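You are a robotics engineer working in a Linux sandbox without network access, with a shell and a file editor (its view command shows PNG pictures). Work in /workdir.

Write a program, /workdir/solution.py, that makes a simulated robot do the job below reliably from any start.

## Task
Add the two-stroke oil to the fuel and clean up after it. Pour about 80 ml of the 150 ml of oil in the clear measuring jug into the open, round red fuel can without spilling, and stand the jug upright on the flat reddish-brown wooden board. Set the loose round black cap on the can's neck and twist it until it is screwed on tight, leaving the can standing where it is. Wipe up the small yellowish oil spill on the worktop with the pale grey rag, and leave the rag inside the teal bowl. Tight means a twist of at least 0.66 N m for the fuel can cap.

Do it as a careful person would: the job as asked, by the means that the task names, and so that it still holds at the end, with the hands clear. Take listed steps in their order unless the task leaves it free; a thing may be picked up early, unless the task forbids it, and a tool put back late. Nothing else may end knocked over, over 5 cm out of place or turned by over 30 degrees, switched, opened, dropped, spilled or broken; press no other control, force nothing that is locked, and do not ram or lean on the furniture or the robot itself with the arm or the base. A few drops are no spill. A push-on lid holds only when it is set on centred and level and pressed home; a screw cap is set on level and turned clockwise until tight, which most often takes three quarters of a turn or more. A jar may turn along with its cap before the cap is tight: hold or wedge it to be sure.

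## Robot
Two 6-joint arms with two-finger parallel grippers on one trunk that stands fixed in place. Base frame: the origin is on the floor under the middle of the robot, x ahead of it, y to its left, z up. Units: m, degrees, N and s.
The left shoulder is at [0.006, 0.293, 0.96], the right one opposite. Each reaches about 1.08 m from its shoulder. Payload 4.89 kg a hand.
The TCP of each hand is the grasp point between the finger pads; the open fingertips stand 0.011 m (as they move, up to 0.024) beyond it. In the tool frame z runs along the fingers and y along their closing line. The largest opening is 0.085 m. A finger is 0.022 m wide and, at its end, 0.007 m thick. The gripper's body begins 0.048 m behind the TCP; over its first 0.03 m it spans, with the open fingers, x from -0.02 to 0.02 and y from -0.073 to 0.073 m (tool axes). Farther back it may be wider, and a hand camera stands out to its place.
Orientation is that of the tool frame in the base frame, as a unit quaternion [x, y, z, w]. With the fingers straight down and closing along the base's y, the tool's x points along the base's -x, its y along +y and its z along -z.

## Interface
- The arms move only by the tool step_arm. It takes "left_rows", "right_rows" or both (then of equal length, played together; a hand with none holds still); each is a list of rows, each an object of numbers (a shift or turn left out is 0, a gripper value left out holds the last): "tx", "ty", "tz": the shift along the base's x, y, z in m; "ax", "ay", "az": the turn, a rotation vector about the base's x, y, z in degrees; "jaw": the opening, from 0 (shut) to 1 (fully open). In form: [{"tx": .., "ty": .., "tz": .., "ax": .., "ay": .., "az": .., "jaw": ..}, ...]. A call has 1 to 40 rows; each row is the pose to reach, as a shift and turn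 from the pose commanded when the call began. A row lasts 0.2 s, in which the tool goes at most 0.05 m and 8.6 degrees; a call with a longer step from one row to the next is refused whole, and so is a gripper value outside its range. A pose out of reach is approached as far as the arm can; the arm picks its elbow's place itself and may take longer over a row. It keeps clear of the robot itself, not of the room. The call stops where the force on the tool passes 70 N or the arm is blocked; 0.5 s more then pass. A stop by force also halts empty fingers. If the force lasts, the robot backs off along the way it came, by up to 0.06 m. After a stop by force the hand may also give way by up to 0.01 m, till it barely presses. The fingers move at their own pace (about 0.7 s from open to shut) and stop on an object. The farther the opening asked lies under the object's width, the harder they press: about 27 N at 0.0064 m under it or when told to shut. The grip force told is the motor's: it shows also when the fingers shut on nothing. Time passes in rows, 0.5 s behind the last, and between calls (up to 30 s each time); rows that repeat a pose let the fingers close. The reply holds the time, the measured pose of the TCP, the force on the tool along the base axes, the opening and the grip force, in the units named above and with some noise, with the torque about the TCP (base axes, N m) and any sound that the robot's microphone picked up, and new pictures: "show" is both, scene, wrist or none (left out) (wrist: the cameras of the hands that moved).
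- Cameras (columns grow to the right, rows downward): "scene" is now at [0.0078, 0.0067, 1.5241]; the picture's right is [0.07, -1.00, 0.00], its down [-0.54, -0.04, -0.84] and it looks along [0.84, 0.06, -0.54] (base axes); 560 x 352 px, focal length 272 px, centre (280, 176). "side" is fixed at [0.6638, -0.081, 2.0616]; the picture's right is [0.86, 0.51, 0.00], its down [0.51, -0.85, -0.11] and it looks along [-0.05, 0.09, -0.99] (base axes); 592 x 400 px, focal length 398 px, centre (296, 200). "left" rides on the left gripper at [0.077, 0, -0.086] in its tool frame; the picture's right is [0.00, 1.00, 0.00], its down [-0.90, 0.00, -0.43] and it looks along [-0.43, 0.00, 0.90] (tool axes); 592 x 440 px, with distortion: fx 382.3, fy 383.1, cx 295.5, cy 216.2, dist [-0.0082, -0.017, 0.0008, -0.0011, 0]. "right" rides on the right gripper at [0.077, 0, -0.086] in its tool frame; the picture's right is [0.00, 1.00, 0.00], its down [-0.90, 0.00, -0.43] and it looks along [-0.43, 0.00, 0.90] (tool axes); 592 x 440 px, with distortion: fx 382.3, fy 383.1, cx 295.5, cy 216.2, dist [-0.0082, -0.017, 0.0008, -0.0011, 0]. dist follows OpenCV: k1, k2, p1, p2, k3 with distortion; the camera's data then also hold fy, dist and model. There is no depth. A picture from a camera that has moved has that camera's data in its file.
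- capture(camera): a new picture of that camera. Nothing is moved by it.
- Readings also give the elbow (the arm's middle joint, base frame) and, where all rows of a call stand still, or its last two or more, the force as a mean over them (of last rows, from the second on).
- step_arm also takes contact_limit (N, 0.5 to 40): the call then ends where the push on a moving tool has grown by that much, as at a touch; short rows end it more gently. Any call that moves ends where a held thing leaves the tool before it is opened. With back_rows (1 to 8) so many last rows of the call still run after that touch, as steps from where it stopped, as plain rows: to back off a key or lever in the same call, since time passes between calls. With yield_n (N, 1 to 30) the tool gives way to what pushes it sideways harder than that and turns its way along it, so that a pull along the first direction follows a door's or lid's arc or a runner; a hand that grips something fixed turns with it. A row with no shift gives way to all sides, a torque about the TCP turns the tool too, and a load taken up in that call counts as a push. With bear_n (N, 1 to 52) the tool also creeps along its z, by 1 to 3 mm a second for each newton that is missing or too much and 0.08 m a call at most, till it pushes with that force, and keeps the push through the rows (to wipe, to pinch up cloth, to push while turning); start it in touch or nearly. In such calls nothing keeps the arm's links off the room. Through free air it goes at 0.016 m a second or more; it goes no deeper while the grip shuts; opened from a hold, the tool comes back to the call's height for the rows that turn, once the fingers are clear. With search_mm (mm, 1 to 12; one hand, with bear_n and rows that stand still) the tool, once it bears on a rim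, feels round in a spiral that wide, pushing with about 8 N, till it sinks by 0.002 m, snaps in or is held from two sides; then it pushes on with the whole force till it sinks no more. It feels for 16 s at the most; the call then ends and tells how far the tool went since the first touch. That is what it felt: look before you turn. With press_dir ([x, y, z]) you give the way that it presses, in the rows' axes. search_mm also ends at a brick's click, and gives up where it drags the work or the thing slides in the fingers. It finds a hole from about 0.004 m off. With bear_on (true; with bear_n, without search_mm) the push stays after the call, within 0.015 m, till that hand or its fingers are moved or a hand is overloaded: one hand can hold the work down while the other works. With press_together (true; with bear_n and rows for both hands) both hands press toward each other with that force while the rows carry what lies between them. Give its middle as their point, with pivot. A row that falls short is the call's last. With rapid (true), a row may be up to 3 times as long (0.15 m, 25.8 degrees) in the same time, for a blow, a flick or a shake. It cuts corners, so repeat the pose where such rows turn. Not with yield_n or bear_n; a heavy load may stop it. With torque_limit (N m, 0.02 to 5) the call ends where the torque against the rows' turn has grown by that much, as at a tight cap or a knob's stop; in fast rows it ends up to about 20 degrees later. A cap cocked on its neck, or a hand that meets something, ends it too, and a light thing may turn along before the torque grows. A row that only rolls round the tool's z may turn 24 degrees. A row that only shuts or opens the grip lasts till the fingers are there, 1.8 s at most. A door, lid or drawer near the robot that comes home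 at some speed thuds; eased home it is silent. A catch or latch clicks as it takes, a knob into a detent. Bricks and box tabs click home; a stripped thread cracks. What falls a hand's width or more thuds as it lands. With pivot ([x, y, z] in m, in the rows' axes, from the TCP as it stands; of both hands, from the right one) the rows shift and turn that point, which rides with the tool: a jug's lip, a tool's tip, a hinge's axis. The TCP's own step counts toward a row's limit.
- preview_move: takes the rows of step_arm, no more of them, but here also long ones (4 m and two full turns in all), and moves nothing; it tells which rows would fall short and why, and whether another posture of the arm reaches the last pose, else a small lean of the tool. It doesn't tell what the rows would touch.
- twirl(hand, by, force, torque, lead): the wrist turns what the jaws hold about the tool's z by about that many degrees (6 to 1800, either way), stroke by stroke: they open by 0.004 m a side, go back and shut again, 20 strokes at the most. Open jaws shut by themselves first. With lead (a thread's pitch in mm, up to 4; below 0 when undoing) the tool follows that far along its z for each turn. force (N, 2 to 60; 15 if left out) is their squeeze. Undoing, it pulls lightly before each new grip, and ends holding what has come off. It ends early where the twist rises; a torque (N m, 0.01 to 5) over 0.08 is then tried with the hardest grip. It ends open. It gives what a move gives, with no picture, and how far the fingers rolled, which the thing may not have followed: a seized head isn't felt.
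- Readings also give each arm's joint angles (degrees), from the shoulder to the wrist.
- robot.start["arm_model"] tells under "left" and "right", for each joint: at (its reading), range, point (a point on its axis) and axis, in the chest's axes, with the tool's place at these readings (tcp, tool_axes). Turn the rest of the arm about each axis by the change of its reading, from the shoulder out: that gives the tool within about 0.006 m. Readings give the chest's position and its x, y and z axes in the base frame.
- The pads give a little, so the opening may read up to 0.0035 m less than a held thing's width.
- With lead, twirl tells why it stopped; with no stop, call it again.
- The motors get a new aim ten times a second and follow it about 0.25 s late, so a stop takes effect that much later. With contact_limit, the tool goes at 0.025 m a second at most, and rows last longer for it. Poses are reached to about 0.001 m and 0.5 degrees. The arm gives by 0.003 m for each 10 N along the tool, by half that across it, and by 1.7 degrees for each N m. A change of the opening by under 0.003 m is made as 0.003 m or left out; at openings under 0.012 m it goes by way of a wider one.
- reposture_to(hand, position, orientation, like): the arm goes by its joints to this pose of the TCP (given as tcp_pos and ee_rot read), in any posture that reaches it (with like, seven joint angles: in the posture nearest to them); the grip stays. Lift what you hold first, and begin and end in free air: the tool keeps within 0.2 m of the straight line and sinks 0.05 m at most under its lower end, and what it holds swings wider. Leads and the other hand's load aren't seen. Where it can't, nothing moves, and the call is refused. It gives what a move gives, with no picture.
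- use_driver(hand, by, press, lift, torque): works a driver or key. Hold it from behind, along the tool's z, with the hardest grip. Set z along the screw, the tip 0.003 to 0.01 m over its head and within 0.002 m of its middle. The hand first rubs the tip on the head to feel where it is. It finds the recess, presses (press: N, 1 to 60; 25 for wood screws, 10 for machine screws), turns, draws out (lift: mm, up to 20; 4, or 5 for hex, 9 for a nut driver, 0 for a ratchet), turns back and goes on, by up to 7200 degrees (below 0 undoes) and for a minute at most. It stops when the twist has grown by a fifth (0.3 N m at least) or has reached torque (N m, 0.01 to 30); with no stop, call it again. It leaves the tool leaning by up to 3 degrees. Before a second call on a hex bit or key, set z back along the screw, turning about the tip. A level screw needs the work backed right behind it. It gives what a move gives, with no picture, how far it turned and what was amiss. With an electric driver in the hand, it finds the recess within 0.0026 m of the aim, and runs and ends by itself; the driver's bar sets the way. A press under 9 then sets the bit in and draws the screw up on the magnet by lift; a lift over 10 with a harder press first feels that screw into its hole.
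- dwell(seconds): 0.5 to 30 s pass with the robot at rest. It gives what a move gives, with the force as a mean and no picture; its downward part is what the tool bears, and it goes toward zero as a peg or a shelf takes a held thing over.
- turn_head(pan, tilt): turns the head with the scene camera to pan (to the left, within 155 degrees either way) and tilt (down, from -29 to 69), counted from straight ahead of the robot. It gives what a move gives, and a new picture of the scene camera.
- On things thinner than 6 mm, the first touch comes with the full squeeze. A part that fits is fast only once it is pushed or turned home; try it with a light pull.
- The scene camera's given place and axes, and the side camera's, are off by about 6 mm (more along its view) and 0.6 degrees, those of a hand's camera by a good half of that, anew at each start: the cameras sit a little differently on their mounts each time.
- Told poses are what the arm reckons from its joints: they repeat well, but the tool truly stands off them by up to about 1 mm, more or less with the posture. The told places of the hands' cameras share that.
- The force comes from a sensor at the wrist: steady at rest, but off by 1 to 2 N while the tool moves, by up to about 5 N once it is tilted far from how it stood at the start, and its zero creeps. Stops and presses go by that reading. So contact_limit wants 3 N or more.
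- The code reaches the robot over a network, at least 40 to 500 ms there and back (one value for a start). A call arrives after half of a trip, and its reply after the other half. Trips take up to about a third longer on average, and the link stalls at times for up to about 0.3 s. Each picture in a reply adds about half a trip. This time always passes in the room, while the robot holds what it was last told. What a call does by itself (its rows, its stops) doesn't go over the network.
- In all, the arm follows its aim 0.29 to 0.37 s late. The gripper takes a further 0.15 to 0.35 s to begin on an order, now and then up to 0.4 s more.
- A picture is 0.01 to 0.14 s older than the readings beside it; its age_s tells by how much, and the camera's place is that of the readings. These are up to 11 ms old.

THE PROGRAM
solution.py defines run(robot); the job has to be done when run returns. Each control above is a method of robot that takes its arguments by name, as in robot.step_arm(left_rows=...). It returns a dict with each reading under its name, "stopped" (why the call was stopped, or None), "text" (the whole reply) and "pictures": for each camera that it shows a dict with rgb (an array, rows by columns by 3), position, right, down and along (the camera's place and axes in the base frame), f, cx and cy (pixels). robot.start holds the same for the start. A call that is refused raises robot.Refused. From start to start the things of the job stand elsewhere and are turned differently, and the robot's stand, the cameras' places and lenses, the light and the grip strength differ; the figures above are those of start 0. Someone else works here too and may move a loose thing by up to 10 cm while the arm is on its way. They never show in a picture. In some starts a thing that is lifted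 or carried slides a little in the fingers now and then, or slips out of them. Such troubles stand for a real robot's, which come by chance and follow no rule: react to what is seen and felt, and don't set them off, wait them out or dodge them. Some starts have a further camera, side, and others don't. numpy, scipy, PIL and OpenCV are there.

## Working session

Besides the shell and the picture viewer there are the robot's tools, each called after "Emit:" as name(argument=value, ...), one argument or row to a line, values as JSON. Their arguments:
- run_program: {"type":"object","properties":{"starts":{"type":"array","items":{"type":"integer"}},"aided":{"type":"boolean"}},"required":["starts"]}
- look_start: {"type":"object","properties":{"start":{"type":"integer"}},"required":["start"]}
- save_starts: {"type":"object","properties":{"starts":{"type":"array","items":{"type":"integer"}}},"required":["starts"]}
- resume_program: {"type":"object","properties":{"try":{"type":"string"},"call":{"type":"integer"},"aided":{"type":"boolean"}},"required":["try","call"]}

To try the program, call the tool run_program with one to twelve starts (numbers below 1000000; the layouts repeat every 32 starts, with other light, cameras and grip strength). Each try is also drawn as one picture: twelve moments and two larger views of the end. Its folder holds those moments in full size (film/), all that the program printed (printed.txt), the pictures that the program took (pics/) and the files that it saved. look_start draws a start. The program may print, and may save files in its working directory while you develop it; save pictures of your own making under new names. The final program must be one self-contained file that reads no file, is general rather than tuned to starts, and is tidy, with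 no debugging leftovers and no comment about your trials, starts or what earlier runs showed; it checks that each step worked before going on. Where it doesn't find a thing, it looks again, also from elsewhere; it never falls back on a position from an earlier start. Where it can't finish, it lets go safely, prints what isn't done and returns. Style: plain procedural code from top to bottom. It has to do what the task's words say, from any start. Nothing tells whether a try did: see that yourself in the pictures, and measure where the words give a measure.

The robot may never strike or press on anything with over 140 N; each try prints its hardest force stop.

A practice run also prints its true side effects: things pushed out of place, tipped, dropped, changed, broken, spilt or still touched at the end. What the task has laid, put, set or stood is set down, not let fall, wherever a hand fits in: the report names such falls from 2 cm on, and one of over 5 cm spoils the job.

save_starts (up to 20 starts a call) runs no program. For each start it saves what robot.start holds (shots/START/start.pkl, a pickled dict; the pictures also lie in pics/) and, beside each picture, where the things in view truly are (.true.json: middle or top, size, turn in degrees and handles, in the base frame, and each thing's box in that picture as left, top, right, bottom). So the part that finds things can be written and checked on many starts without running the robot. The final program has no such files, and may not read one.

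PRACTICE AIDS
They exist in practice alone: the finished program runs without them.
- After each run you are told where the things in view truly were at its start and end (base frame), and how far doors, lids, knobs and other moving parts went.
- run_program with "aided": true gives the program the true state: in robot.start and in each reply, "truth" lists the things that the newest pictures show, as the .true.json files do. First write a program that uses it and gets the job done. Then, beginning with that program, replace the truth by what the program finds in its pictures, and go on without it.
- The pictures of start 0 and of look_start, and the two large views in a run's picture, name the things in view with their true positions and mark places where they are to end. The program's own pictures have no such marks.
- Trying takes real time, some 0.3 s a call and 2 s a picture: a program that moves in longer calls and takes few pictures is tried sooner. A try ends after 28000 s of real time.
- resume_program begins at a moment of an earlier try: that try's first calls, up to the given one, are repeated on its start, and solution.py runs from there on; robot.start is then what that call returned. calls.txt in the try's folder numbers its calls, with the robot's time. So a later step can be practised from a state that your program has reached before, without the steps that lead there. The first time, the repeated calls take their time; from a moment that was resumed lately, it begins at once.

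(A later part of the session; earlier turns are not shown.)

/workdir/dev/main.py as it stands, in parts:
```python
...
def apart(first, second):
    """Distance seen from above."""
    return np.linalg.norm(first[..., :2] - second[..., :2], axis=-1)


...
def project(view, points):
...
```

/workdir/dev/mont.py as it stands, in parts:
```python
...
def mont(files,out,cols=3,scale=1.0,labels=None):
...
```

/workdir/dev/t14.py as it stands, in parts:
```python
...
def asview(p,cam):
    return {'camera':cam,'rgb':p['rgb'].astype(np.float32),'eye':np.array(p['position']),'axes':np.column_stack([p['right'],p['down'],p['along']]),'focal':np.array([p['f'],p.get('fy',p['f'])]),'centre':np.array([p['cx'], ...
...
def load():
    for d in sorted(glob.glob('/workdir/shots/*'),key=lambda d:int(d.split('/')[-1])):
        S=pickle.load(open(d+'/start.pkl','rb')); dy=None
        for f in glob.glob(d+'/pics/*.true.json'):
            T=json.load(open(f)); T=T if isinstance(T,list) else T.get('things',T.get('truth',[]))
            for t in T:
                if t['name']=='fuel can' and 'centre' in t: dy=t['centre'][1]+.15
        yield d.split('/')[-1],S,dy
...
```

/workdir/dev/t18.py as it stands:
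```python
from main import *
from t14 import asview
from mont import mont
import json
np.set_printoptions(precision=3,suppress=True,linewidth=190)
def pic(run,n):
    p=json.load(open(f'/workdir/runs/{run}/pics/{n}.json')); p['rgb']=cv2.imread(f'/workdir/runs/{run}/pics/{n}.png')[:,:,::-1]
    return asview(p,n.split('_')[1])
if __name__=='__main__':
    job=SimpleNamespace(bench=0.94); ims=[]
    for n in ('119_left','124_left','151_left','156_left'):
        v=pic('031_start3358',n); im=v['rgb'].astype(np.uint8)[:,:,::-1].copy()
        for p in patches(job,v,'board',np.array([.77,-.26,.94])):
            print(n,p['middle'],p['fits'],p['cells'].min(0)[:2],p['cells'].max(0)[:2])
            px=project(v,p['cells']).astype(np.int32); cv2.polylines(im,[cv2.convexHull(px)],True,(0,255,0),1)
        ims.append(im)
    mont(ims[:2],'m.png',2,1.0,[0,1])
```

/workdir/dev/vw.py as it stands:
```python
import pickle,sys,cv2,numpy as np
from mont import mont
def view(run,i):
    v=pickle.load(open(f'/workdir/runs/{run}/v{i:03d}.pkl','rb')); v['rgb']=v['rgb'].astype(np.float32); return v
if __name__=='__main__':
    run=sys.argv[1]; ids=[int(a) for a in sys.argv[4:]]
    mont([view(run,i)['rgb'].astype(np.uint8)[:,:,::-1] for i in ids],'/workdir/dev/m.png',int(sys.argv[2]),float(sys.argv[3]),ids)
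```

Emit:
run_program(
  starts=[20487,31208,48010,112011,160012,224013,352015,416016,544018,672020,768022,896030],
  aided=false,
)

```text
start 20487: the program ran to its end; ended at 387 s after 158 calls; force stops 0; side effects: none; picture: runs/033_start20487/film.png
truly, at the start (base frame, m): measuring jug middle [0.54, 0.055, 1.012], turned -90.0 degrees; fuel can middle [0.57, -0.15, 1.04], turned -90.0 degrees; cedar plaque middle [0.77, -0.21, 0.949], turned -90.0 degrees; shop rag middle [0.747, 0.353, 0.944], its own corners [[0.68, 0.423, 0.941], [0.679, 0.416, 0.942], [0.679, 0.412, 0.944], [0.688, 0.417, 0.946]], 29% lying open; water pan top [0.8, 0.09, 0.944], turned -90.0 degrees
truly, at the end (base frame, m): measuring jug middle [0.766, -0.221, 1.031], turned -75.0 degrees; fuel can middle [0.573, -0.153, 1.04], turned -90.0 degrees; cedar plaque middle [0.77, -0.21, 0.949], turned -90.0 degrees; shop rag middle [0.811, 0.083, 0.962], its own corners [[0.885, 0.091, 0.945], [0.77, 0.087, 0.947], [0.772, 0.147, 0.945], [0.756, 0.154, 0.945]], 21% lying open; water pan top [0.8, 0.09, 0.944], turned -90.0 degrees; fuel can cap middle [0.573, -0.153, 1.151], turned 100.0 degrees
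truly, parts that move: drill chuck wheel turns from 0 (shut) to 360 (open) degrees: -0 at the start, -0 to -0 on the way, -0 at the end; drill trigger slides from 0 (shut) to 8 (open) mm: -0 at the start, -0 to -0 on the way, -0 at the end; pack release latch turns from 0 (shut) to 25 (open) degrees: -0 at the start, -0 to -0 on the way, -0 at the end
Poured 75 ml of 151 ml.
Tightened the cap to 0.98 N m.
Finished.

start 31208: the program ran to its end; ended at 403 s after 164 calls; force stops 0; side effects: none; picture: runs/033_start31208/film.png
truly, at the start (base frame, m): measuring jug middle [0.54, 0.055, 1.012], turned -90.0 degrees; fuel can middle [0.57, -0.15, 1.04], turned -90.0 degrees; cedar plaque middle [0.77, -0.21, 0.949], turned -90.0 degrees; shop rag middle [0.747, 0.353, 0.944], its own corners [[0.68, 0.423, 0.941], [0.679, 0.416, 0.942], [0.679, 0.412, 0.944], [0.688, 0.417, 0.946]], 29% lying open; water pan top [0.8, 0.09, 0.944], turned -90.0 degrees
truly, at the end (base frame, m): measuring jug middle [0.762, -0.216, 1.031], turned -73.0 degrees; fuel can middle [0.572, -0.15, 1.04], turned -92.0 degrees; cedar plaque middle [0.77, -0.21, 0.949], turned -90.0 degrees; shop rag middle [0.812, 0.09, 0.966], its own corners [[0.88, 0.098, 0.945], [0.784, 0.094, 0.947], [0.756, 0.153, 0.945], [0.759, 0.155, 0.945]], 20% lying open; water pan top [0.8, 0.09, 0.944], turned -90.0 degrees; fuel can cap middle [0.572, -0.15, 1.151], turned 99.0 degrees
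truly, parts that move: drill chuck wheel turns from 0 (shut) to 360 (open) degrees: -0 at the start, -0 to -0 on the way, -0 at the end; drill trigger slides from 0 (shut) to 8 (open) mm: -0 at the start, -0 to -0 on the way, -0 at the end; pack release latch turns from 0 (shut) to 25 (open) degrees: -0 at the start, -0 to -0 on the way, -0 at the end
Poured 77 ml of 151 ml.
Tightened the cap to 0.90 N m.
Finished.

start 48010: the program ran to its end; ended at 390 s after 161 calls; force stops 0; side effects: none; picture: runs/033_start48010/film.png
truly, at the start (base frame, m): measuring jug middle [0.54, 0.105, 1.012], turned -90.0 degrees; fuel can middle [0.57, -0.1, 1.04], turned -90.0 degrees; cedar plaque middle [0.77, -0.16, 0.949], turned -90.0 degrees; shop rag middle [0.747, 0.403, 0.944], its own corners [[0.68, 0.473, 0.941], [0.679, 0.466, 0.942], [0.679, 0.462, 0.944], [0.688, 0.467, 0.946]], 29% lying open; water pan top [0.8, 0.14, 0.944], turned -90.0 degrees
truly, at the end (base frame, m): measuring jug middle [0.767, -0.17, 1.031], turned -74.0 degrees; fuel can middle [0.57, -0.1, 1.04], turned -90.0 degrees; cedar plaque middle [0.77, -0.16, 0.949], turned -90.0 degrees; shop rag middle [0.812, 0.135, 0.963], its own corners [[0.888, 0.149, 0.956], [0.758, 0.157, 0.945], [0.764, 0.208, 0.945], [0.757, 0.212, 0.946]], 22% lying open; water pan top [0.8, 0.14, 0.944], turned -90.0 degrees; fuel can cap middle [0.57, -0.1, 1.151], turned 100.0 degrees
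truly, parts that move: drill chuck wheel turns from 0 (shut) to 360 (open) degrees: -0 at the start, -0 to -0 on the way, -0 at the end; drill trigger slides from 0 (shut) to 8 (open) mm: -0 at the start, -0 to -0 on the way, -0 at the end; pack release latch turns from 0 (shut) to 25 (open) degrees: -0 at the start, -0 to -0 on the way, -0 at the end
Poured 74 ml of 155 ml.
Tightened the cap to 0.95 N m.
Finished.

start 112011: the program ran to its end; ended at 381 s after 158 calls; force stops 0; side effects: none; picture: runs/033_start112011/film.png
truly, at the start (base frame, m): measuring jug middle [0.54, 0.055, 1.012], turned -90.0 degrees; fuel can middle [0.57, -0.15, 1.04], turned -90.0 degrees; cedar plaque middle [0.77, -0.21, 0.949], turned -90.0 degrees; shop rag middle [0.747, 0.353, 0.944], its own corners [[0.68, 0.423, 0.941], [0.679, 0.416, 0.942], [0.679, 0.412, 0.944], [0.688, 0.417, 0.946]], 29% lying open; water pan top [0.8, 0.09, 0.944], turned -90.0 degrees
truly, at the end (base frame, m): measuring jug middle [0.763, -0.221, 1.031], turned -75.0 degrees; fuel can middle [0.572, -0.152, 1.04], turned -90.0 degrees; cedar plaque middle [0.77, -0.21, 0.949], turned -90.0 degrees; shop rag middle [0.817, 0.083, 0.962], its own corners [[0.898, 0.128, 0.967], [0.777, 0.095, 0.945], [0.764, 0.156, 0.945], [0.758, 0.156, 0.946]], 24% lying open; water pan top [0.8, 0.09, 0.944], turned -90.0 degrees; fuel can cap middle [0.572, -0.152, 1.151], turned 100.0 degrees
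truly, parts that move: drill chuck wheel turns from 0 (shut) to 360 (open) degrees: -0 at the start, -0 to -0 on the way, -0 at the end; drill trigger slides from 0 (shut) to 8 (open) mm: -0 at the start, -0 to -0 on the way, -0 at the end; pack release latch turns from 0 (shut) to 25 (open) degrees: -0 at the start, -0 to -0 on the way, -0 at the end
Poured 80 ml of 152 ml.
Tightened the cap to 0.97 N m.
Finished.

start 160012: the program ran to its end; ended at 410 s after 160 calls; force stops 0; side effects: none; picture: runs/033_start160012/film.png
truly, at the start (base frame, m): measuring jug middle [0.54, 0.105, 1.012], turned -90.0 degrees; fuel can middle [0.57, -0.1, 1.04], turned -90.0 degrees; cedar plaque middle [0.77, -0.16, 0.949], turned -90.0 degrees; shop rag middle [0.747, 0.403, 0.944], its own corners [[0.68, 0.473, 0.941], [0.679, 0.466, 0.942], [0.679, 0.462, 0.944], [0.688, 0.467, 0.946]], 29% lying open; water pan top [0.8, 0.14, 0.944], turned -90.0 degrees
truly, at the end (base frame, m): measuring jug middle [0.767, -0.171, 1.031], turned -74.0 degrees; fuel can middle [0.57, -0.1, 1.04], turned -90.0 degrees; cedar plaque middle [0.77, -0.16, 0.949], turned -90.0 degrees; shop rag middle [0.818, 0.131, 0.959], its own corners [[0.887, 0.166, 0.946], [0.761, 0.138, 0.945], [0.762, 0.202, 0.945], [0.768, 0.209, 0.945]], 24% lying open; water pan top [0.8, 0.14, 0.944], turned -90.0 degrees; fuel can cap middle [0.57, -0.1, 1.151], turned 101.0 degrees
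truly, parts that move: drill chuck wheel turns from 0 (shut) to 360 (open) degrees: -0 at the start, -0 to -0 on the way, -0 at the end; drill trigger slides from 0 (shut) to 8 (open) mm: -0 at the start, -0 to -0 on the way, -0 at the end; pack release latch turns from 0 (shut) to 25 (open) degrees: -0 at the start, -0 to -0 on the way, -0 at the end
Poured 81 ml of 147 ml.
Tightened the cap to 0.91 N m.
Finished.

start 224013: the program ran to its end; ended at 450 s after 192 calls; force stops 0; side effects: none; picture: runs/033_start224013/film.png
truly, at the start (base frame, m): measuring jug middle [0.54, 0.055, 1.012], turned -90.0 degrees; fuel can middle [0.57, -0.15, 1.04], turned -90.0 degrees; cedar plaque middle [0.77, -0.21, 0.949], turned -90.0 degrees; shop rag middle [0.747, 0.353, 0.944], its own corners [[0.68, 0.423, 0.941], [0.679, 0.416, 0.942], [0.679, 0.412, 0.944], [0.688, 0.417, 0.946]], 29% lying open; water pan top [0.8, 0.09, 0.944], turned -90.0 degrees
truly, at the end (base frame, m): measuring jug middle [0.764, -0.22, 1.031], turned -75.0 degrees; fuel can middle [0.571, -0.151, 1.04], turned -93.0 degrees; cedar plaque middle [0.77, -0.21, 0.949], turned -90.0 degrees; shop rag middle [0.807, 0.09, 0.962], its own corners [[0.875, 0.133, 0.945], [0.771, 0.11, 0.945], [0.768, 0.134, 0.945], [0.738, 0.138, 0.945]], 22% lying open; water pan top [0.8, 0.09, 0.944], turned -90.0 degrees; fuel can cap middle [0.571, -0.151, 1.151], turned 99.0 degrees
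truly, parts that move: drill chuck wheel turns from 0 (shut) to 360 (open) degrees: -0 at the start, -0 to -0 on the way, -0 at the end; drill trigger slides from 0 (shut) to 8 (open) mm: -0 at the start, -0 to -0 on the way, -0 at the end; pack release latch turns from 0 (shut) to 25 (open) degrees: -0 at the start, -0 to -0 on the way, -0 at the end
Poured 80 ml of 146 ml.
Tightened the cap to 0.90 N m.
Finished.

start 352015: the program ran to its end; ended at 422 s after 167 calls; force stops 0; side effects: none; picture: runs/033_start352015/film.png
truly, at the start (base frame, m): measuring jug middle [0.54, 0.105, 1.012], turned -90.0 degrees; fuel can middle [0.57, -0.1, 1.04], turned -90.0 degrees; cedar plaque middle [0.77, -0.16, 0.949], turned -90.0 degrees; shop rag middle [0.747, 0.403, 0.944], its own corners [[0.68, 0.473, 0.941], [0.679, 0.466, 0.942], [0.679, 0.462, 0.944], [0.688, 0.467, 0.946]], 29% lying open; water pan top [0.8, 0.14, 0.944], turned -90.0 degrees
truly, at the end (base frame, m): measuring jug middle [0.764, -0.168, 1.031], turned -75.0 degrees; fuel can middle [0.571, -0.101, 1.04], turned -91.0 degrees; cedar plaque middle [0.77, -0.16, 0.949], turned -90.0 degrees; shop rag middle [0.815, 0.132, 0.962], its own corners [[0.895, 0.171, 0.945], [0.773, 0.132, 0.946], [0.757, 0.204, 0.945], [0.762, 0.207, 0.946]], 24% lying open; water pan top [0.8, 0.14, 0.944], turned -90.0 degrees; fuel can cap middle [0.571, -0.101, 1.151], turned 99.0 degrees
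truly, parts that move: drill chuck wheel turns from 0 (shut) to 360 (open) degrees: -0 at the start, -0 to -0 on the way, -0 at the end; drill trigger slides from 0 (shut) to 8 (open) mm: -0 at the start, -0 to -0 on the way, -0 at the end; pack release latch turns from 0 (shut) to 25 (open) degrees: -0 at the start, -0 to -0 on the way, -0 at the end
Poured 80 ml of 150 ml.
Tightened the cap to 0.97 N m.
Finished.

start 416016: the program ran to its end; ended at 409 s after 165 calls; force stops 0; side effects: none; picture: runs/033_start416016/film.png
truly, at the start (base frame, m): measuring jug middle [0.54, 0.055, 1.012], turned -90.0 degrees; fuel can middle [0.57, -0.15, 1.04], turned -90.0 degrees; cedar plaque middle [0.77, -0.21, 0.949], turned -90.0 degrees; shop rag middle [0.747, 0.353, 0.944], its own corners [[0.68, 0.423, 0.941], [0.679, 0.416, 0.942], [0.679, 0.412, 0.944], [0.688, 0.417, 0.946]], 29% lying open; water pan top [0.8, 0.09, 0.944], turned -90.0 degrees
truly, at the end (base frame, m): measuring jug middle [0.769, -0.218, 1.031], turned -76.0 degrees; fuel can middle [0.572, -0.151, 1.04], turned -93.0 degrees; cedar plaque middle [0.77, -0.21, 0.949], turned -90.0 degrees; shop rag middle [0.806, 0.085, 0.96], its own corners [[0.813, 0.11, 0.945], [0.79, 0.112, 0.945], [0.751, 0.155, 0.945], [0.749, 0.155, 0.947]], 20% lying open; water pan top [0.8, 0.09, 0.944], turned -90.0 degrees; fuel can cap middle [0.572, -0.151, 1.151], turned 99.0 degrees
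truly, parts that move: drill chuck wheel turns from 0 (shut) to 360 (open) degrees: -0 at the start, -0 to -0 on the way, -0 at the end; drill trigger slides from 0 (shut) to 8 (open) mm: -0 at the start, -0 to -0 on the way, -0 at the end; pack release latch turns from 0 (shut) to 25 (open) degrees: -0 at the start, -0 to -0 on the way, -0 at the end
Poured 78 ml of 150 ml.
Tightened the cap to 0.93 N m.
Finished.

start 544018: the program ran to its end; ended at 416 s after 165 calls; force stops 0; side effects: none; picture: runs/033_start544018/film.png
truly, at the start (base frame, m): measuring jug middle [0.54, 0.055, 1.012], turned -90.0 degrees; fuel can middle [0.57, -0.15, 1.04], turned -90.0 degrees; cedar plaque middle [0.77, -0.21, 0.949], turned -90.0 degrees; shop rag middle [0.747, 0.353, 0.944], its own corners [[0.68, 0.423, 0.941], [0.678, 0.416, 0.942], [0.679, 0.412, 0.944], [0.688, 0.417, 0.946]], 29% lying open; water pan top [0.8, 0.09, 0.944], turned -90.0 degrees
truly, at the end (base frame, m): measuring jug middle [0.76, -0.22, 1.031], turned -73.0 degrees; fuel can middle [0.572, -0.153, 1.04], turned -92.0 degrees; cedar plaque middle [0.77, -0.21, 0.949], turned -90.0 degrees; shop rag middle [0.811, 0.087, 0.959], its own corners [[0.889, 0.129, 0.945], [0.772, 0.105, 0.945], [0.765, 0.149, 0.945], [0.76, 0.154, 0.945]], 25% lying open; water pan top [0.8, 0.09, 0.944], turned -90.0 degrees; fuel can cap middle [0.572, -0.153, 1.151], turned 100.0 degrees
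truly, parts that move: drill chuck wheel turns from 0 (shut) to 360 (open) degrees: -0 at the start, -0 to -0 on the way, -0 at the end; drill trigger slides from 0 (shut) to 8 (open) mm: -0 at the start, -0 to -0 on the way, -0 at the end; pack release latch turns from 0 (shut) to 25 (open) degrees: -0 at the start, -0 to -0 on the way, -0 at the end
Poured 78 ml of 151 ml.
Tightened the cap to 0.94 N m.
Finished.

start 672020: the program ran to its end; ended at 429 s after 161 calls; force stops 0; side effects: none; picture: runs/033_start672020/film.png
truly, at the start (base frame, m): measuring jug middle [0.54, 0.055, 1.012], turned -90.0 degrees; fuel can middle [0.57, -0.15, 1.04], turned -90.0 degrees; cedar plaque middle [0.77, -0.21, 0.949], turned -90.0 degrees; shop rag middle [0.747, 0.353, 0.944], its own corners [[0.68, 0.423, 0.941], [0.679, 0.416, 0.942], [0.679, 0.412, 0.944], [0.688, 0.417, 0.946]], 29% lying open; water pan top [0.8, 0.09, 0.944], turned -90.0 degrees
truly, at the end (base frame, m): measuring jug middle [0.76, -0.219, 1.031], turned -75.0 degrees; fuel can middle [0.571, -0.152, 1.04], turned -93.0 degrees; cedar plaque middle [0.77, -0.21, 0.949], turned -90.0 degrees; shop rag middle [0.815, 0.085, 0.962], its own corners [[0.897, 0.119, 0.945], [0.786, 0.081, 0.947], [0.753, 0.149, 0.945], [0.749, 0.151, 0.947]], 24% lying open; water pan top [0.8, 0.09, 0.944], turned -90.0 degrees; fuel can cap middle [0.571, -0.152, 1.151], turned 99.0 degrees
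truly, parts that move: drill chuck wheel turns from 0 (shut) to 360 (open) degrees: -0 at the start, -0 to -0 on the way, -0 at the end; drill trigger slides from 0 (shut) to 8 (open) mm: -0 at the start, -0 to -0 on the way, -0 at the end; pack release latch turns from 0 (shut) to 25 (open) degrees: -0 at the start, -0 to -0 on the way, -0 at the end
Poured 78 ml of 150 ml.
Tightened the cap to 0.93 N m.
Finished.

start 768022: the program ran to its end; ended at 389 s after 162 calls; force stops 0; side effects: none; picture: runs/033_start768022/film.png
truly, at the start (base frame, m): measuring jug middle [0.54, 0.055, 1.012], turned -90.0 degrees; fuel can middle [0.57, -0.15, 1.04], turned -90.0 degrees; cedar plaque middle [0.77, -0.21, 0.949], turned -90.0 degrees; shop rag middle [0.747, 0.353, 0.944], its own corners [[0.68, 0.423, 0.941], [0.679, 0.416, 0.942], [0.679, 0.412, 0.944], [0.688, 0.417, 0.946]], 29% lying open; water pan top [0.8, 0.09, 0.944], turned -90.0 degrees
truly, at the end (base frame, m): measuring jug middle [0.765, -0.221, 1.031], turned -75.0 degrees; fuel can middle [0.573, -0.151, 1.04], turned -92.0 degrees; cedar plaque middle [0.77, -0.21, 0.949], turned -90.0 degrees; shop rag middle [0.814, 0.077, 0.961], its own corners [[0.881, 0.115, 0.945], [0.78, 0.089, 0.946], [0.748, 0.115, 0.945], [0.76, 0.148, 0.945]], 24% lying open; water pan top [0.8, 0.09, 0.944], turned -90.0 degrees; fuel can cap middle [0.573, -0.151, 1.151], turned 99.0 degrees
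truly, parts that move: drill chuck wheel turns from 0 (shut) to 360 (open) degrees: -0 at the start, -0 to -0 on the way, -0 at the end; drill trigger slides from 0 (shut) to 8 (open) mm: -0 at the start, -0 to -0 on the way, -0 at the end; pack release latch turns from 0 (shut) to 25 (open) degrees: -0 at the start, -0 to -0 on the way, -0 at the end
Poured 78 ml of 150 ml.
Tightened the cap to 0.89 N m.
Finished.

start 896030: the program ran to its end; ended at 400 s after 161 calls; force stops 0; side effects: none; picture: runs/033_start896030/film.png
truly, at the start (base frame, m): measuring jug middle [0.54, 0.005, 1.012], turned -90.0 degrees; fuel can middle [0.57, -0.2, 1.04], turned -90.0 degrees; cedar plaque middle [0.77, -0.26, 0.949], turned -90.0 degrees; shop rag middle [0.747, 0.303, 0.944], its own corners [[0.68, 0.373, 0.941], [0.678, 0.366, 0.942], [0.679, 0.362, 0.944], [0.688, 0.367, 0.946]], 29% lying open; water pan top [0.8, 0.04, 0.944], turned -90.0 degrees
truly, at the end (base frame, m): measuring jug middle [0.761, -0.27, 1.031], turned -73.0 degrees; fuel can middle [0.57, -0.2, 1.04], turned -91.0 degrees; cedar plaque middle [0.77, -0.26, 0.949], turned -90.0 degrees; shop rag middle [0.814, 0.03, 0.961], its own corners [[0.896, 0.039, 0.945], [0.781, 0.039, 0.945], [0.747, 0.057, 0.945], [0.753, 0.102, 0.945]], 22% lying open; water pan top [0.8, 0.04, 0.944], turned -90.0 degrees; fuel can cap middle [0.57, -0.2, 1.151], turned 101.0 degrees
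truly, parts that move: drill chuck wheel turns from 0 (shut) to 360 (open) degrees: -0 at the start, -0 to -0 on the way, -0 at the end; drill trigger slides from 0 (shut) to 8 (open) mm: -0 at the start, -0 to -0 on the way, -0 at the end; pack release latch turns from 0 (shut) to 25 (open) degrees: -0 at the start, -0 to -0 on the way, -0 at the end
Poured 78 ml of 150 ml.
Tightened the cap to 0.93 N m.
Finished.
```

```bash
cd /workdir; ls runs/033_start224013 runs/033_start224013/film; ls dev; echo; cut -c1-150 runs/033_start224013/calls.txt | sed -n 1,200p
```

```text
runs/033_start224013:
calls.txt
film
film.png
pics
printed.txt
solution.py

runs/033_start224013/film:
00_0s.png
01_14s.png
02_40s.png
03_67s.png
04_89s.png
05_106s.png
06_131s.png
07_177s.png
08_229s.png
09_293s.png
10_367s.png
11_450s.png
__pycache__
aided1.py
base.py
build.sh
col.py
collect.py
data.py
drop_tail.py
dump_tail.py
exp_tail.py
false_tail.py
fault_tail.py
jugmean.npy
kin.py
ld.py
lg.sh
log_tail.py
m.png
m1.png
m2.png
m3.png
main.py
main_v21.py
main_v31.py
mont.py
mounts.pkl
stale_tail.py
summ.py
t1.py
t10.py
t11.py
t12.py
t13.py
t14.py
t15.py
t16.py
t17.py
t18.py
t19.py
t2.py
t20.py
t3.py
t4.py
t5.py
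t6.py
t7.py
t8.py
t9.py
vis.py
vol.py
vw.py
z.py

1 2.9 s step_arm
2 5.8 s step_arm
3 6.9 s turn_head
4 7.0 s capture
5 10.5 s step_arm
6 10.5 s capture
7 13.5 s step_arm
8 13.6 s capture
9 15.5 s step_arm
10 15.5 s capture
11 18.9 s step_arm
12 19.0 s capture
13 22.1 s step_arm
14 22.2 s capture
15 24.5 s step_arm
16 24.6 s capture
17 27.8 s step_arm
18 27.8 s capture
19 31.0 s step_arm
20 31.1 s capture
21 35.1 s step_arm
22 39.5 s step_arm
23 39.6 s capture
24 41.6 s step_arm
25 41.7 s capture
26 43.7 s step_arm
27 43.8 s capture
28 45.8 s step_arm
29 45.9 s capture
30 47.9 s step_arm
31 48.0 s capture
32 50.0 s step_arm
33 50.1 s capture
34 57.4 s step_arm
35 57.4 s capture
36 66.0 s step_arm
37 67.0 s turn_head
38 67.2 s capture
39 71.6 s step_arm
40 71.7 s capture
41 73.7 s step_arm
42 73.8 s capture
43 81.0 s step_arm
44 81.1 s capture
45 88.8 s step_arm
46 88.9 s capture
47 96.1 s step_arm
48 96.2 s capture
49 104.8 s step_arm
50 106.2 s turn_head
51 106.4 s capture
52 110.0 s step_arm
53 110.1 s capture
54 113.1 s step_arm
55 113.2 s capture
56 115.2 s step_arm
57 115.3 s capture
58 118.9 s step_arm
59 119.0 s capture
60 122.1 s step_arm
61 122.2 s capture
62 124.5 s step_arm
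63 124.6 s capture
64 127.8 s step_arm
65 127.8 s capture
66 131.0 s step_arm
67 131.1 s capture
68 137.1 s step_arm
69 137.2 s capture
70 144.2 s step_arm
71 144.2 s capture
72 147.6 s step_arm
73 147.7 s capture
74 149.7 s step_arm
75 151.1 s step_arm
76 152.4 s step_arm
77 153.9 s step_arm
78 154.0 s capture
79 159.0 s step_arm
80 164.2 s step_arm
81 164.3 s capture
82 171.5 s step_arm
83 171.6 s capture
84 177.5 s step_arm
85 182.1 s dwell
86 189.8 s step_arm
87 195.0 s step_arm
88 199.5 s step_arm
89 199.6 s capture
90 203.7 s step_arm
91 203.8 s capture
92 205.8 s step_arm
93 205.9 s capture
94 210.5 s step_arm
95 217.6 s step_arm
96 221.9 s step_arm
97 222.0 s capture
98 223.4 s step_arm
99 227.9 s step_arm
100 229.2 s step_arm
101 230.5 s step_arm
102 232.7 s step_arm
103 234.4 s step_arm
104 236.3 s step_arm
105 240.4 s step_arm
106 247.9 s step_arm
107 248.0 s capture
108 252.7 s step_arm
109 252.7 s capture
110 257.5 s step_arm
111 257.6 s capture
112 263.2 s step_arm
113 265.3 s step_arm
114 265.3 s capture
115 268.8 s step_arm
116 268.9 s capture
117 271.7 s step_arm
118 271.8 s capture
119 278.3 s step_arm
120 280.4 s step_arm
121 282.5 s step_arm
122 282.6 s capture
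123 286.5 s step_arm
124 290.6 s step_arm
125 291.9 s step_arm
126 293.4 s step_arm
127 298.9 s step_arm
128 299.0 s capture
129 300.7 s step_arm
130 300.8 s capture
131 306.9 s step_arm
132 309.0 s step_arm
133 310.9 s step_arm
134 311.0 s capture
135 315.8 s step_arm
136 320.4 s step_arm
137 325.1 s step_arm
138 329.9 s step_arm
139 331.2 s step_arm
140 332.4 s step_arm
141 333.7 s step_arm
142 335.0 s step_arm
143 336.3 s step_arm
144 337.6 s step_arm
145 338.9 s step_arm
146 340.2 s step_arm
147 341.5 s step_arm
148 342.8 s step_arm
149 344.5 s step_arm
150 346.0 s step_arm
151 348.1 s step_arm
152 348.1 s capture
153 351.8 s step_arm
154 353.9 s step_arm
155 356.0 s step_arm
156 361.2 s step_arm
157 361.3 s capture
158 364.4 s step_arm
159 364.5 s capture
160 367.3 s step_arm
161 367.4 s capture
162 370.6 s step_arm
163 374.1 s step_arm
164 375.6 s step_arm
165 379.7 s step_arm
166 382.4 s step_arm
167 388.3 s step_arm
168 389.7 s step_arm
169 398.4 s step_arm
170 400.9 s step_arm
171 403.6 s step_arm
172 406.5 s step_arm
173 406.6 s capture
174 411.2 s step_arm
175 411.2 s capture
176 415.4 s step_arm
177 421.7 s step_arm
178 425.6 s step_arm
179 425.7 s capture
180 427.1 s step_arm
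181 429.8 s step_arm
182 432.0 s step_arm
183 433.5 s step_arm
184 435.8 s step_arm
185 437.1 s step_arm
186 440.7 s step_arm
187 443.4 s step_arm
188 443.5 s capture
189 445.1 s step_arm
190 445.2 s capture
191 449.0 s step_arm
192 450.3 s step_arm
```

View /workdir/runs/033_start224013/film.png

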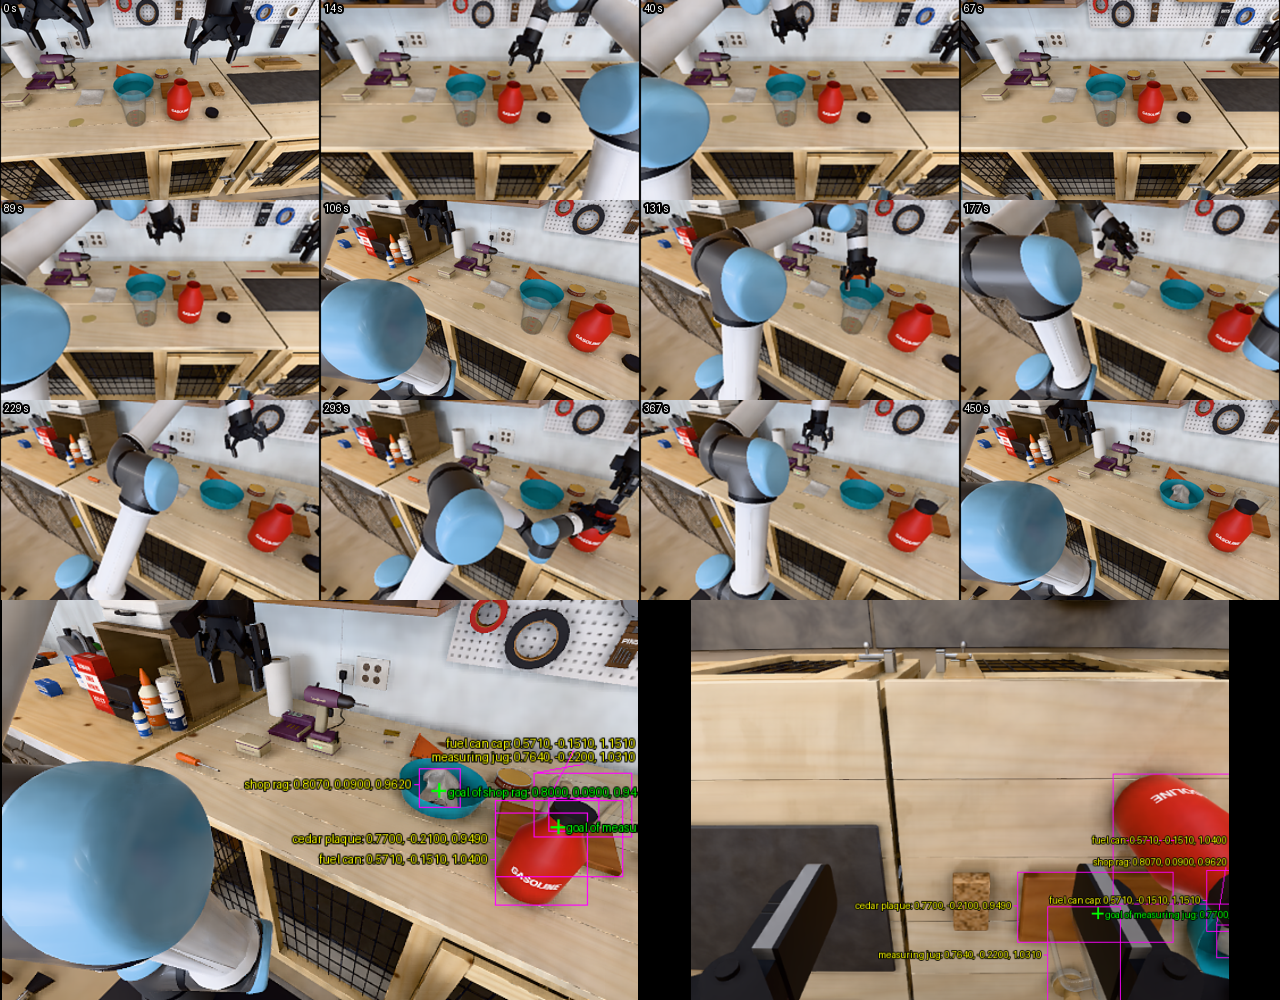

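```bash
cd /workdir; ls runs/033_start224013/pics | head -80; cat dev/ld.py; cat dev/mont.py; cat dev/t20.py | head -50
```

```text
000_left.json
000_left.png
000_right.json
000_right.png
000_scene.json
000_scene.png
000_side.json
000_side.png
004_scene.json
004_scene.png
005_scene.json
005_scene.png
007_right.json
007_right.png
010_right.json
010_right.png
012_right.json
012_right.png
015_right.json
015_right.png
017_right.json
017_right.png
020_right.json
020_right.png
022_right.json
022_right.png
025_right.json
025_right.png
029_left.json
029_left.png
031_left.json
031_left.png
033_left.json
033_left.png
036_left.json
036_left.png
038_left.json
038_left.png
040_left.json
040_left.png
043_left.json
043_left.png
046_scene.json
046_scene.png
047_scene.json
047_scene.png
049_left.json
049_left.png
052_left.json
052_left.png
055_left.json
055_left.png
058_left.json
058_left.png
061_left.json
061_left.png
064_scene.json
064_scene.png
065_scene.json
065_scene.png
067_left.json
067_left.png
070_left.json
070_left.png
072_left.json
072_left.png
074_left.json
074_left.png
077_left.json
077_left.png
079_left.json
079_left.png
081_left.json
081_left.png
084_left.json
084_left.png
086_left.json
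086_left.png
089_left.json
089_left.png
import json, cv2, numpy as np, glob, os
def load(f):
    f=f[:-4] if f.endswith('.png') else f
    p={k:(np.array(v) if isinstance(v,list) else v) for k,v in json.load(open(f+'.json')).items()}
    p['rgb']=cv2.imread(f+'.png')[:,:,::-1].copy(); return p
def run_of(s): return sorted(glob.glob(f'/workdir/runs/0[01][09]_start{s}'))[0]
import cv2, numpy as np, sys
def mont(files,out,cols=3,scale=1.0,labels=None):
    ims=[]
    for i,f in enumerate(files):
        im=cv2.imread(f) if isinstance(f,str) else f
        if im is None: im=np.zeros((100,100,3),np.uint8)
        if scale!=1: im=cv2.resize(im,None,fx=scale,fy=scale,interpolation=cv2.INTER_AREA if scale<1 else cv2.INTER_CUBIC)
        im=im.copy()
        if labels: cv2.putText(im,str(labels[i]),(4,18),0,0.6,(0,255,0),2)
        ims.append(im)
    h=max(i.shape[0] for i in ims); w=max(i.shape[1] for i in ims)
    rows=(len(ims)+cols-1)//cols
    M=np.zeros((rows*h,cols*w,3),np.uint8)
    for k,i in enumerate(ims):
        M[(k//cols)*h:(k//cols)*h+i.shape[0],(k%cols)*w:(k%cols)*w+i.shape[1]]=i
    cv2.imwrite(out,M)
if __name__=='__main__':
    mont(sys.argv[4:],sys.argv[1],int(sys.argv[2]),float(sys.argv[3]),[f.split('/')[-1][:-4] for f in sys.argv[4:]])
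from t19 import *
from t14 import load
S=[(asview(s['pictures']['scene'],'scene'),dy) for _,s,dy in load()]
for th in (-0.3,-0.45,-0.55,-0.65):
    LOOKS['board']=LOOKS['board'][:4]+(lambda r,b,g:(r>0.2)&(r<0.62)&(b<th),); E=[];W=[];bad=0;D=ways(ANGLES).T;M=[]
    for run,what,v,dy in V:
        t=np.array([.77,-.21+dy,.94]); P=patches(job,v,'board',t)
        if what=='find': p=P[0]; E.append(p['middle'][:2]-t[:2]); bad+=not p['fits']
        else:
            b=(p['cells']@D).max(0); bb=[(q['cells']@D-b).max(1) for q in P]; W.append(max([q.max() for q in bb if q.min()<-.01],default=9))
    H=[min([apart(q['middle'],np.array([.77,-.21+dy,0])) for q in patches(job,v,'board',np.array([.62,0,.94]))[:2]]+[9]) for v,dy in S]
    E=np.array(E); print(th,'unfit',bad,'err',E.min(0),E.mean(0),E.max(0),'watch',np.sort(W)[-3:],'head',np.sort(H)[-4:])
```

```bash
cd /workdir/dev; P=../runs/033_start224013/pics; python mont.py m.png 4 0.55 $P/005_scene.png $P/029_left.png $P/031_left.png $P/033_left.png $P/036_left.png $P/038_left.png $P/040_left.png $P/043_left.png $P/049_left.png $P/052_left.png $P/055_left.png $P/058_left.png $P/061_left.png $P/067_left.png $P/070_left.png $P/072_left.png; cat t19.py; cat t14.py | head -30
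```

```text
from t18 import *
from vw import view
import glob,re,os,pickle
job=SimpleNamespace(bench=0.94)
def near_views():
    out=[]
    for d in sorted(glob.glob('/workdir/runs/02[1269]_*')):
        run=d.split('/')[-1]; L=open(d+'/log.txt').read()
        dy=round((float(re.search(r'fit can v\d+ \[\s*\S+\s+(\S+)[^\]]*\] met \[(?:1|0\.[789])',L).group(1))+.15)/.05)*.05
        for i in re.findall(r'sight left board v(\d+)',L)[:1]: out.append((run,'find',view(run,int(i)),dy))
        for i in re.findall(r'watch_ board v(\d+)',L)[:1]: out.append((run,'watch',view(run,int(i)),dy))
    DY={'90211':.1,'44870':.05,'7782':.05,'3358':-.05,'999134':-.05}
    for d in sorted(glob.glob('/workdir/runs/031_*')):
        run=d.split('/')[-1]; dy=DY.get(run[9:],0); names=sorted(os.path.basename(f)[:-5] for f in glob.glob(d+'/pics/*_left.json'))
        for k,n in enumerate(names):
            v=pic(run,n)
            if abs(v['eye'][2]-1.36)<0.004 and abs(v['axes'][1,2]+0.56)<0.03 and abs(v['axes'][0,2]-0.278)<0.03:
                out+= [(run,'find',pic(run,names[k-1]),dy),(run,'watch',v,dy)]; break
    return out
V=near_views()
if __name__=='__main__':
    B=[];G=[]
    for run,what,v,dy in V:
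        pts,col,seen=plan(v,0.959); x=pts[...,0]-.77; y=pts[...,1]+.21-dy
        edge=(abs(x)<.068)&(abs(y)<.122)&((abs(x)>.05)|(abs(y)>.1))&seen&((y>0.03)|(what=='find'))
        glow=(x<-.095)&(x>-.16)&(abs(y)<.13)&seen&(col[...,0]<0.62)&(col[...,0]>0.1)
        B.append(np.percentile(col[edge],[10,90],axis=0).T.ravel())
        if glow.sum()>50: G.append(np.percentile(col[glow],[10,50,90],axis=0).T.ravel())
    B,G=np.array(B),np.array(G); print(len(V))
    print('board r10 r90 b10 b90 g10 g90\n',B.min(0),'\n',B.max(0)); print('glow r b g x3\n',G.min(0),'\n',G.max(0))
    for name,rule in {'old':LOOKS['board'][-1],'b45':lambda r,b,g:(r>0.2)&(r<0.62)&(b<-0.45),'slope':lambda r,b,g:(r>0.2)&(r<0.62)&(b<-0.15-r),'slope2':lambda r,b,g:(r>0.2)&(r<0.62)&(b<-0.05-1.2*r)}.items():
        LOOKS['board']=LOOKS['board'][:4]+(rule,); E=[];W=[];bad=0;D=ways(ANGLES).T
        for run,what,v,dy in V:
            t=np.array([.77,-.21+dy,.94]); P=patches(job,v,'board',t)
            if what=='find': p=P[0]; E.append(p['middle'][:2]-t[:2]); bad+=not p['fits']
            else:
                b=(p['cells']@D).max(0); bb=[(q['cells']@D-b).max(1) for q in P]; W.append(max([q.max() for q in bb if q.min()<-.01],default=9))
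        E=np.array(E); print(name,'unfit',bad,'err',E.min(0),E.max(0),'watch',np.sort(W)[-4:],len(W))
# colour rules on the start pictures (head + hands + side) of all saved starts
import main
from main import *
import pickle,glob,json,sys
def asview(p,cam):
    return {'camera':cam,'rgb':p['rgb'].astype(np.float32),'eye':np.array(p['position']),'axes':np.column_stack([p['right'],p['down'],p['along']]),'focal':np.array([p['f'],p.get('fy',p['f'])]),'centre':np.array([p['cx'],p['cy']]),'lens':p.get('dist',np.zeros(5))}
NOM=dict(jug=(.54,.07),can=(.57,-.15),cap=(.55,-.33),board=(.77,-.21),bowl=(.8,.09),rag=(.747,.353),spill=(.549,.372))
job=SimpleNamespace(bench=0.94)
def load():
    for d in sorted(glob.glob('/workdir/shots/*'),key=lambda d:int(d.split('/')[-1])):
        S=pickle.load(open(d+'/start.pkl','rb')); dy=None
        for f in glob.glob(d+'/pics/*.true.json'):
            T=json.load(open(f)); T=T if isinstance(T,list) else T.get('things',T.get('truth',[]))
            for t in T:
                if t['name']=='fuel can' and 'centre' in t: dy=t['centre'][1]+.15
        yield d.split('/')[-1],S,dy
if __name__=='__main__':
    rules={'old':LOOKS['can'][-1],'new':lambda r,b,g:(r>0.35)&(np.abs(b)<np.where(r>0.8,0.8*r,0.1+0.3*r))}
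    import re
    from vw import view
    for name,rule in rules.items():
        LOOKS['can']=LOOKS['can'][:4]+(rule,)
        e=[]
        for s,S,dy in load():
            if dy is None: continue
            p=patches(job,asview(S['pictures']['scene'],'scene'),'can',np.array([.62,0,.94]))
            t=np.array([.57,-.15+dy,0]); e.append(min([apart(q['middle'],t) for q in p[:1]]+[9]))
        print(name,'scene',np.percentile(e,[50,90,100]).round(3),len(e))
        e=[]
        for d in sorted(glob.glob('/workdir/runs/02[1-9]*')):
```

View /workdir/dev/m.png

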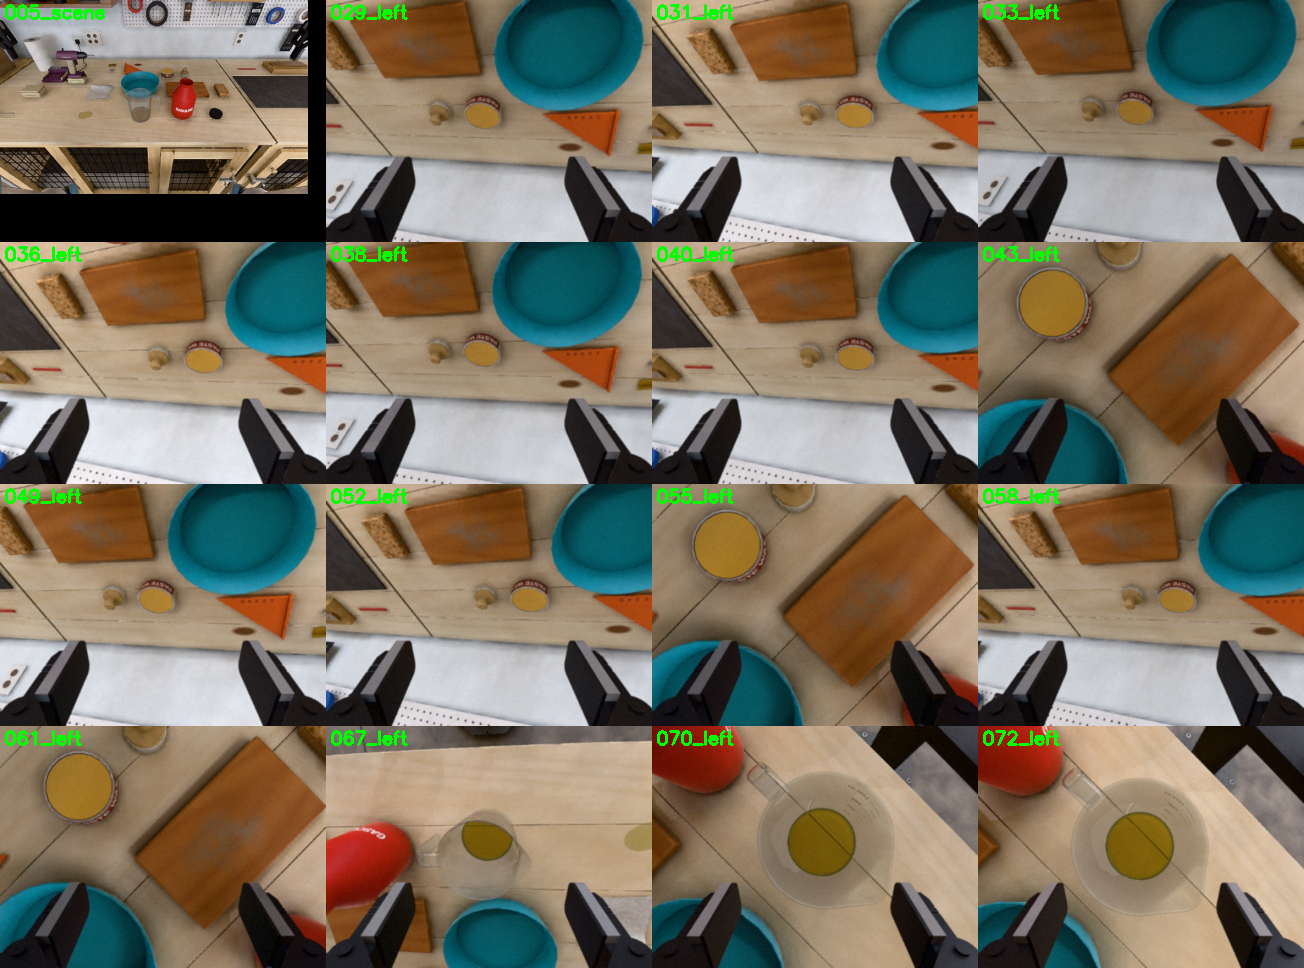

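```bash
cd /workdir/dev; cat > chk33.py <<'EOF'
import glob,os,cv2,numpy as np
from main import *
from ld import load
from mont import mont
from t14 import asview
DY={'48010':.05,'160012':.05,'352015':.05,'896030':-.05}
runs=sorted(glob.glob('/workdir/runs/033_*'),key=lambda d:int(d.split('start')[-1]))
ends,spills,jugs,labels,sl=[],[],[],[],[]
for d in runs:
    s=d.split('start')[-1]; dy=DY.get(s,0); labels.append(s)
    ends.append(cv2.resize(cv2.imread(sorted(glob.glob(d+'/film/*.png'))[-1]),(420,264),interpolation=cv2.INTER_AREA))
    site=np.array([.549,.372+dy,.94])
    V=[(f,asview(load(f),'left')) for f in sorted(glob.glob(d+'/pics/*_left.png'))]
    def crop(v):
        xs,ys=np.meshgrid(np.arange(.1,-.1,-.001),np.arange(.1,-.1,-.001),indexing='ij')
        uv=project(v,site+np.dstack([xs,ys,0*xs])).astype(np.float32)
        return cv2.remap(v['rgb'],uv[...,0],uv[...,1],cv2.INTER_LINEAR)[:,:,::-1].astype(np.uint8)
    k=[i for i,(f,v) in enumerate(V) if i>10 and np.linalg.norm(project(v,site)-v['centre']-[0,-30])<60 and v['eye'][2]>1.3][0]
    k2=[i for i,(f,v) in enumerate(V) if i>k and abs(project(v,site)[0]-296)>120 and 40<project(v,site)[0]<560 and 30<project(v,site)[1]<260][0]
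    spills+= [crop(V[k][1]),crop(V[k2][1])]; sl+=[s+' pre','post']
    board=np.array([.765,-.22+dy,.96])
    R=[asview(load(f),'right') for f in sorted(glob.glob(d+'/pics/*_right.png'))]
    r=[v for v in R if apart(v['eye'],board)<0.03][0]
    jugs.append(cv2.resize(r['rgb'][:,:,::-1].astype(np.uint8),(320,238),interpolation=cv2.INTER_AREA))
mont(ends,'m1.png',3,1,labels); mont(spills,'m2.png',6,1,sl); mont(jugs,'m3.png',4,1,labels)
EOF
python chk33.py; for d in ../runs/033_*; do cmp $d/solution.py ../solution.py || echo differs $d; done; grep -c Setback ../runs/033_*/printed.txt
```

```text
../runs/033_start112011/printed.txt:0
../runs/033_start160012/printed.txt:0
../runs/033_start20487/printed.txt:0
../runs/033_start224013/printed.txt:0
../runs/033_start31208/printed.txt:0
../runs/033_start352015/printed.txt:0
../runs/033_start416016/printed.txt:0
../runs/033_start48010/printed.txt:0
../runs/033_start544018/printed.txt:0
../runs/033_start672020/printed.txt:0
../runs/033_start768022/printed.txt:0
../runs/033_start896030/printed.txt:0
```

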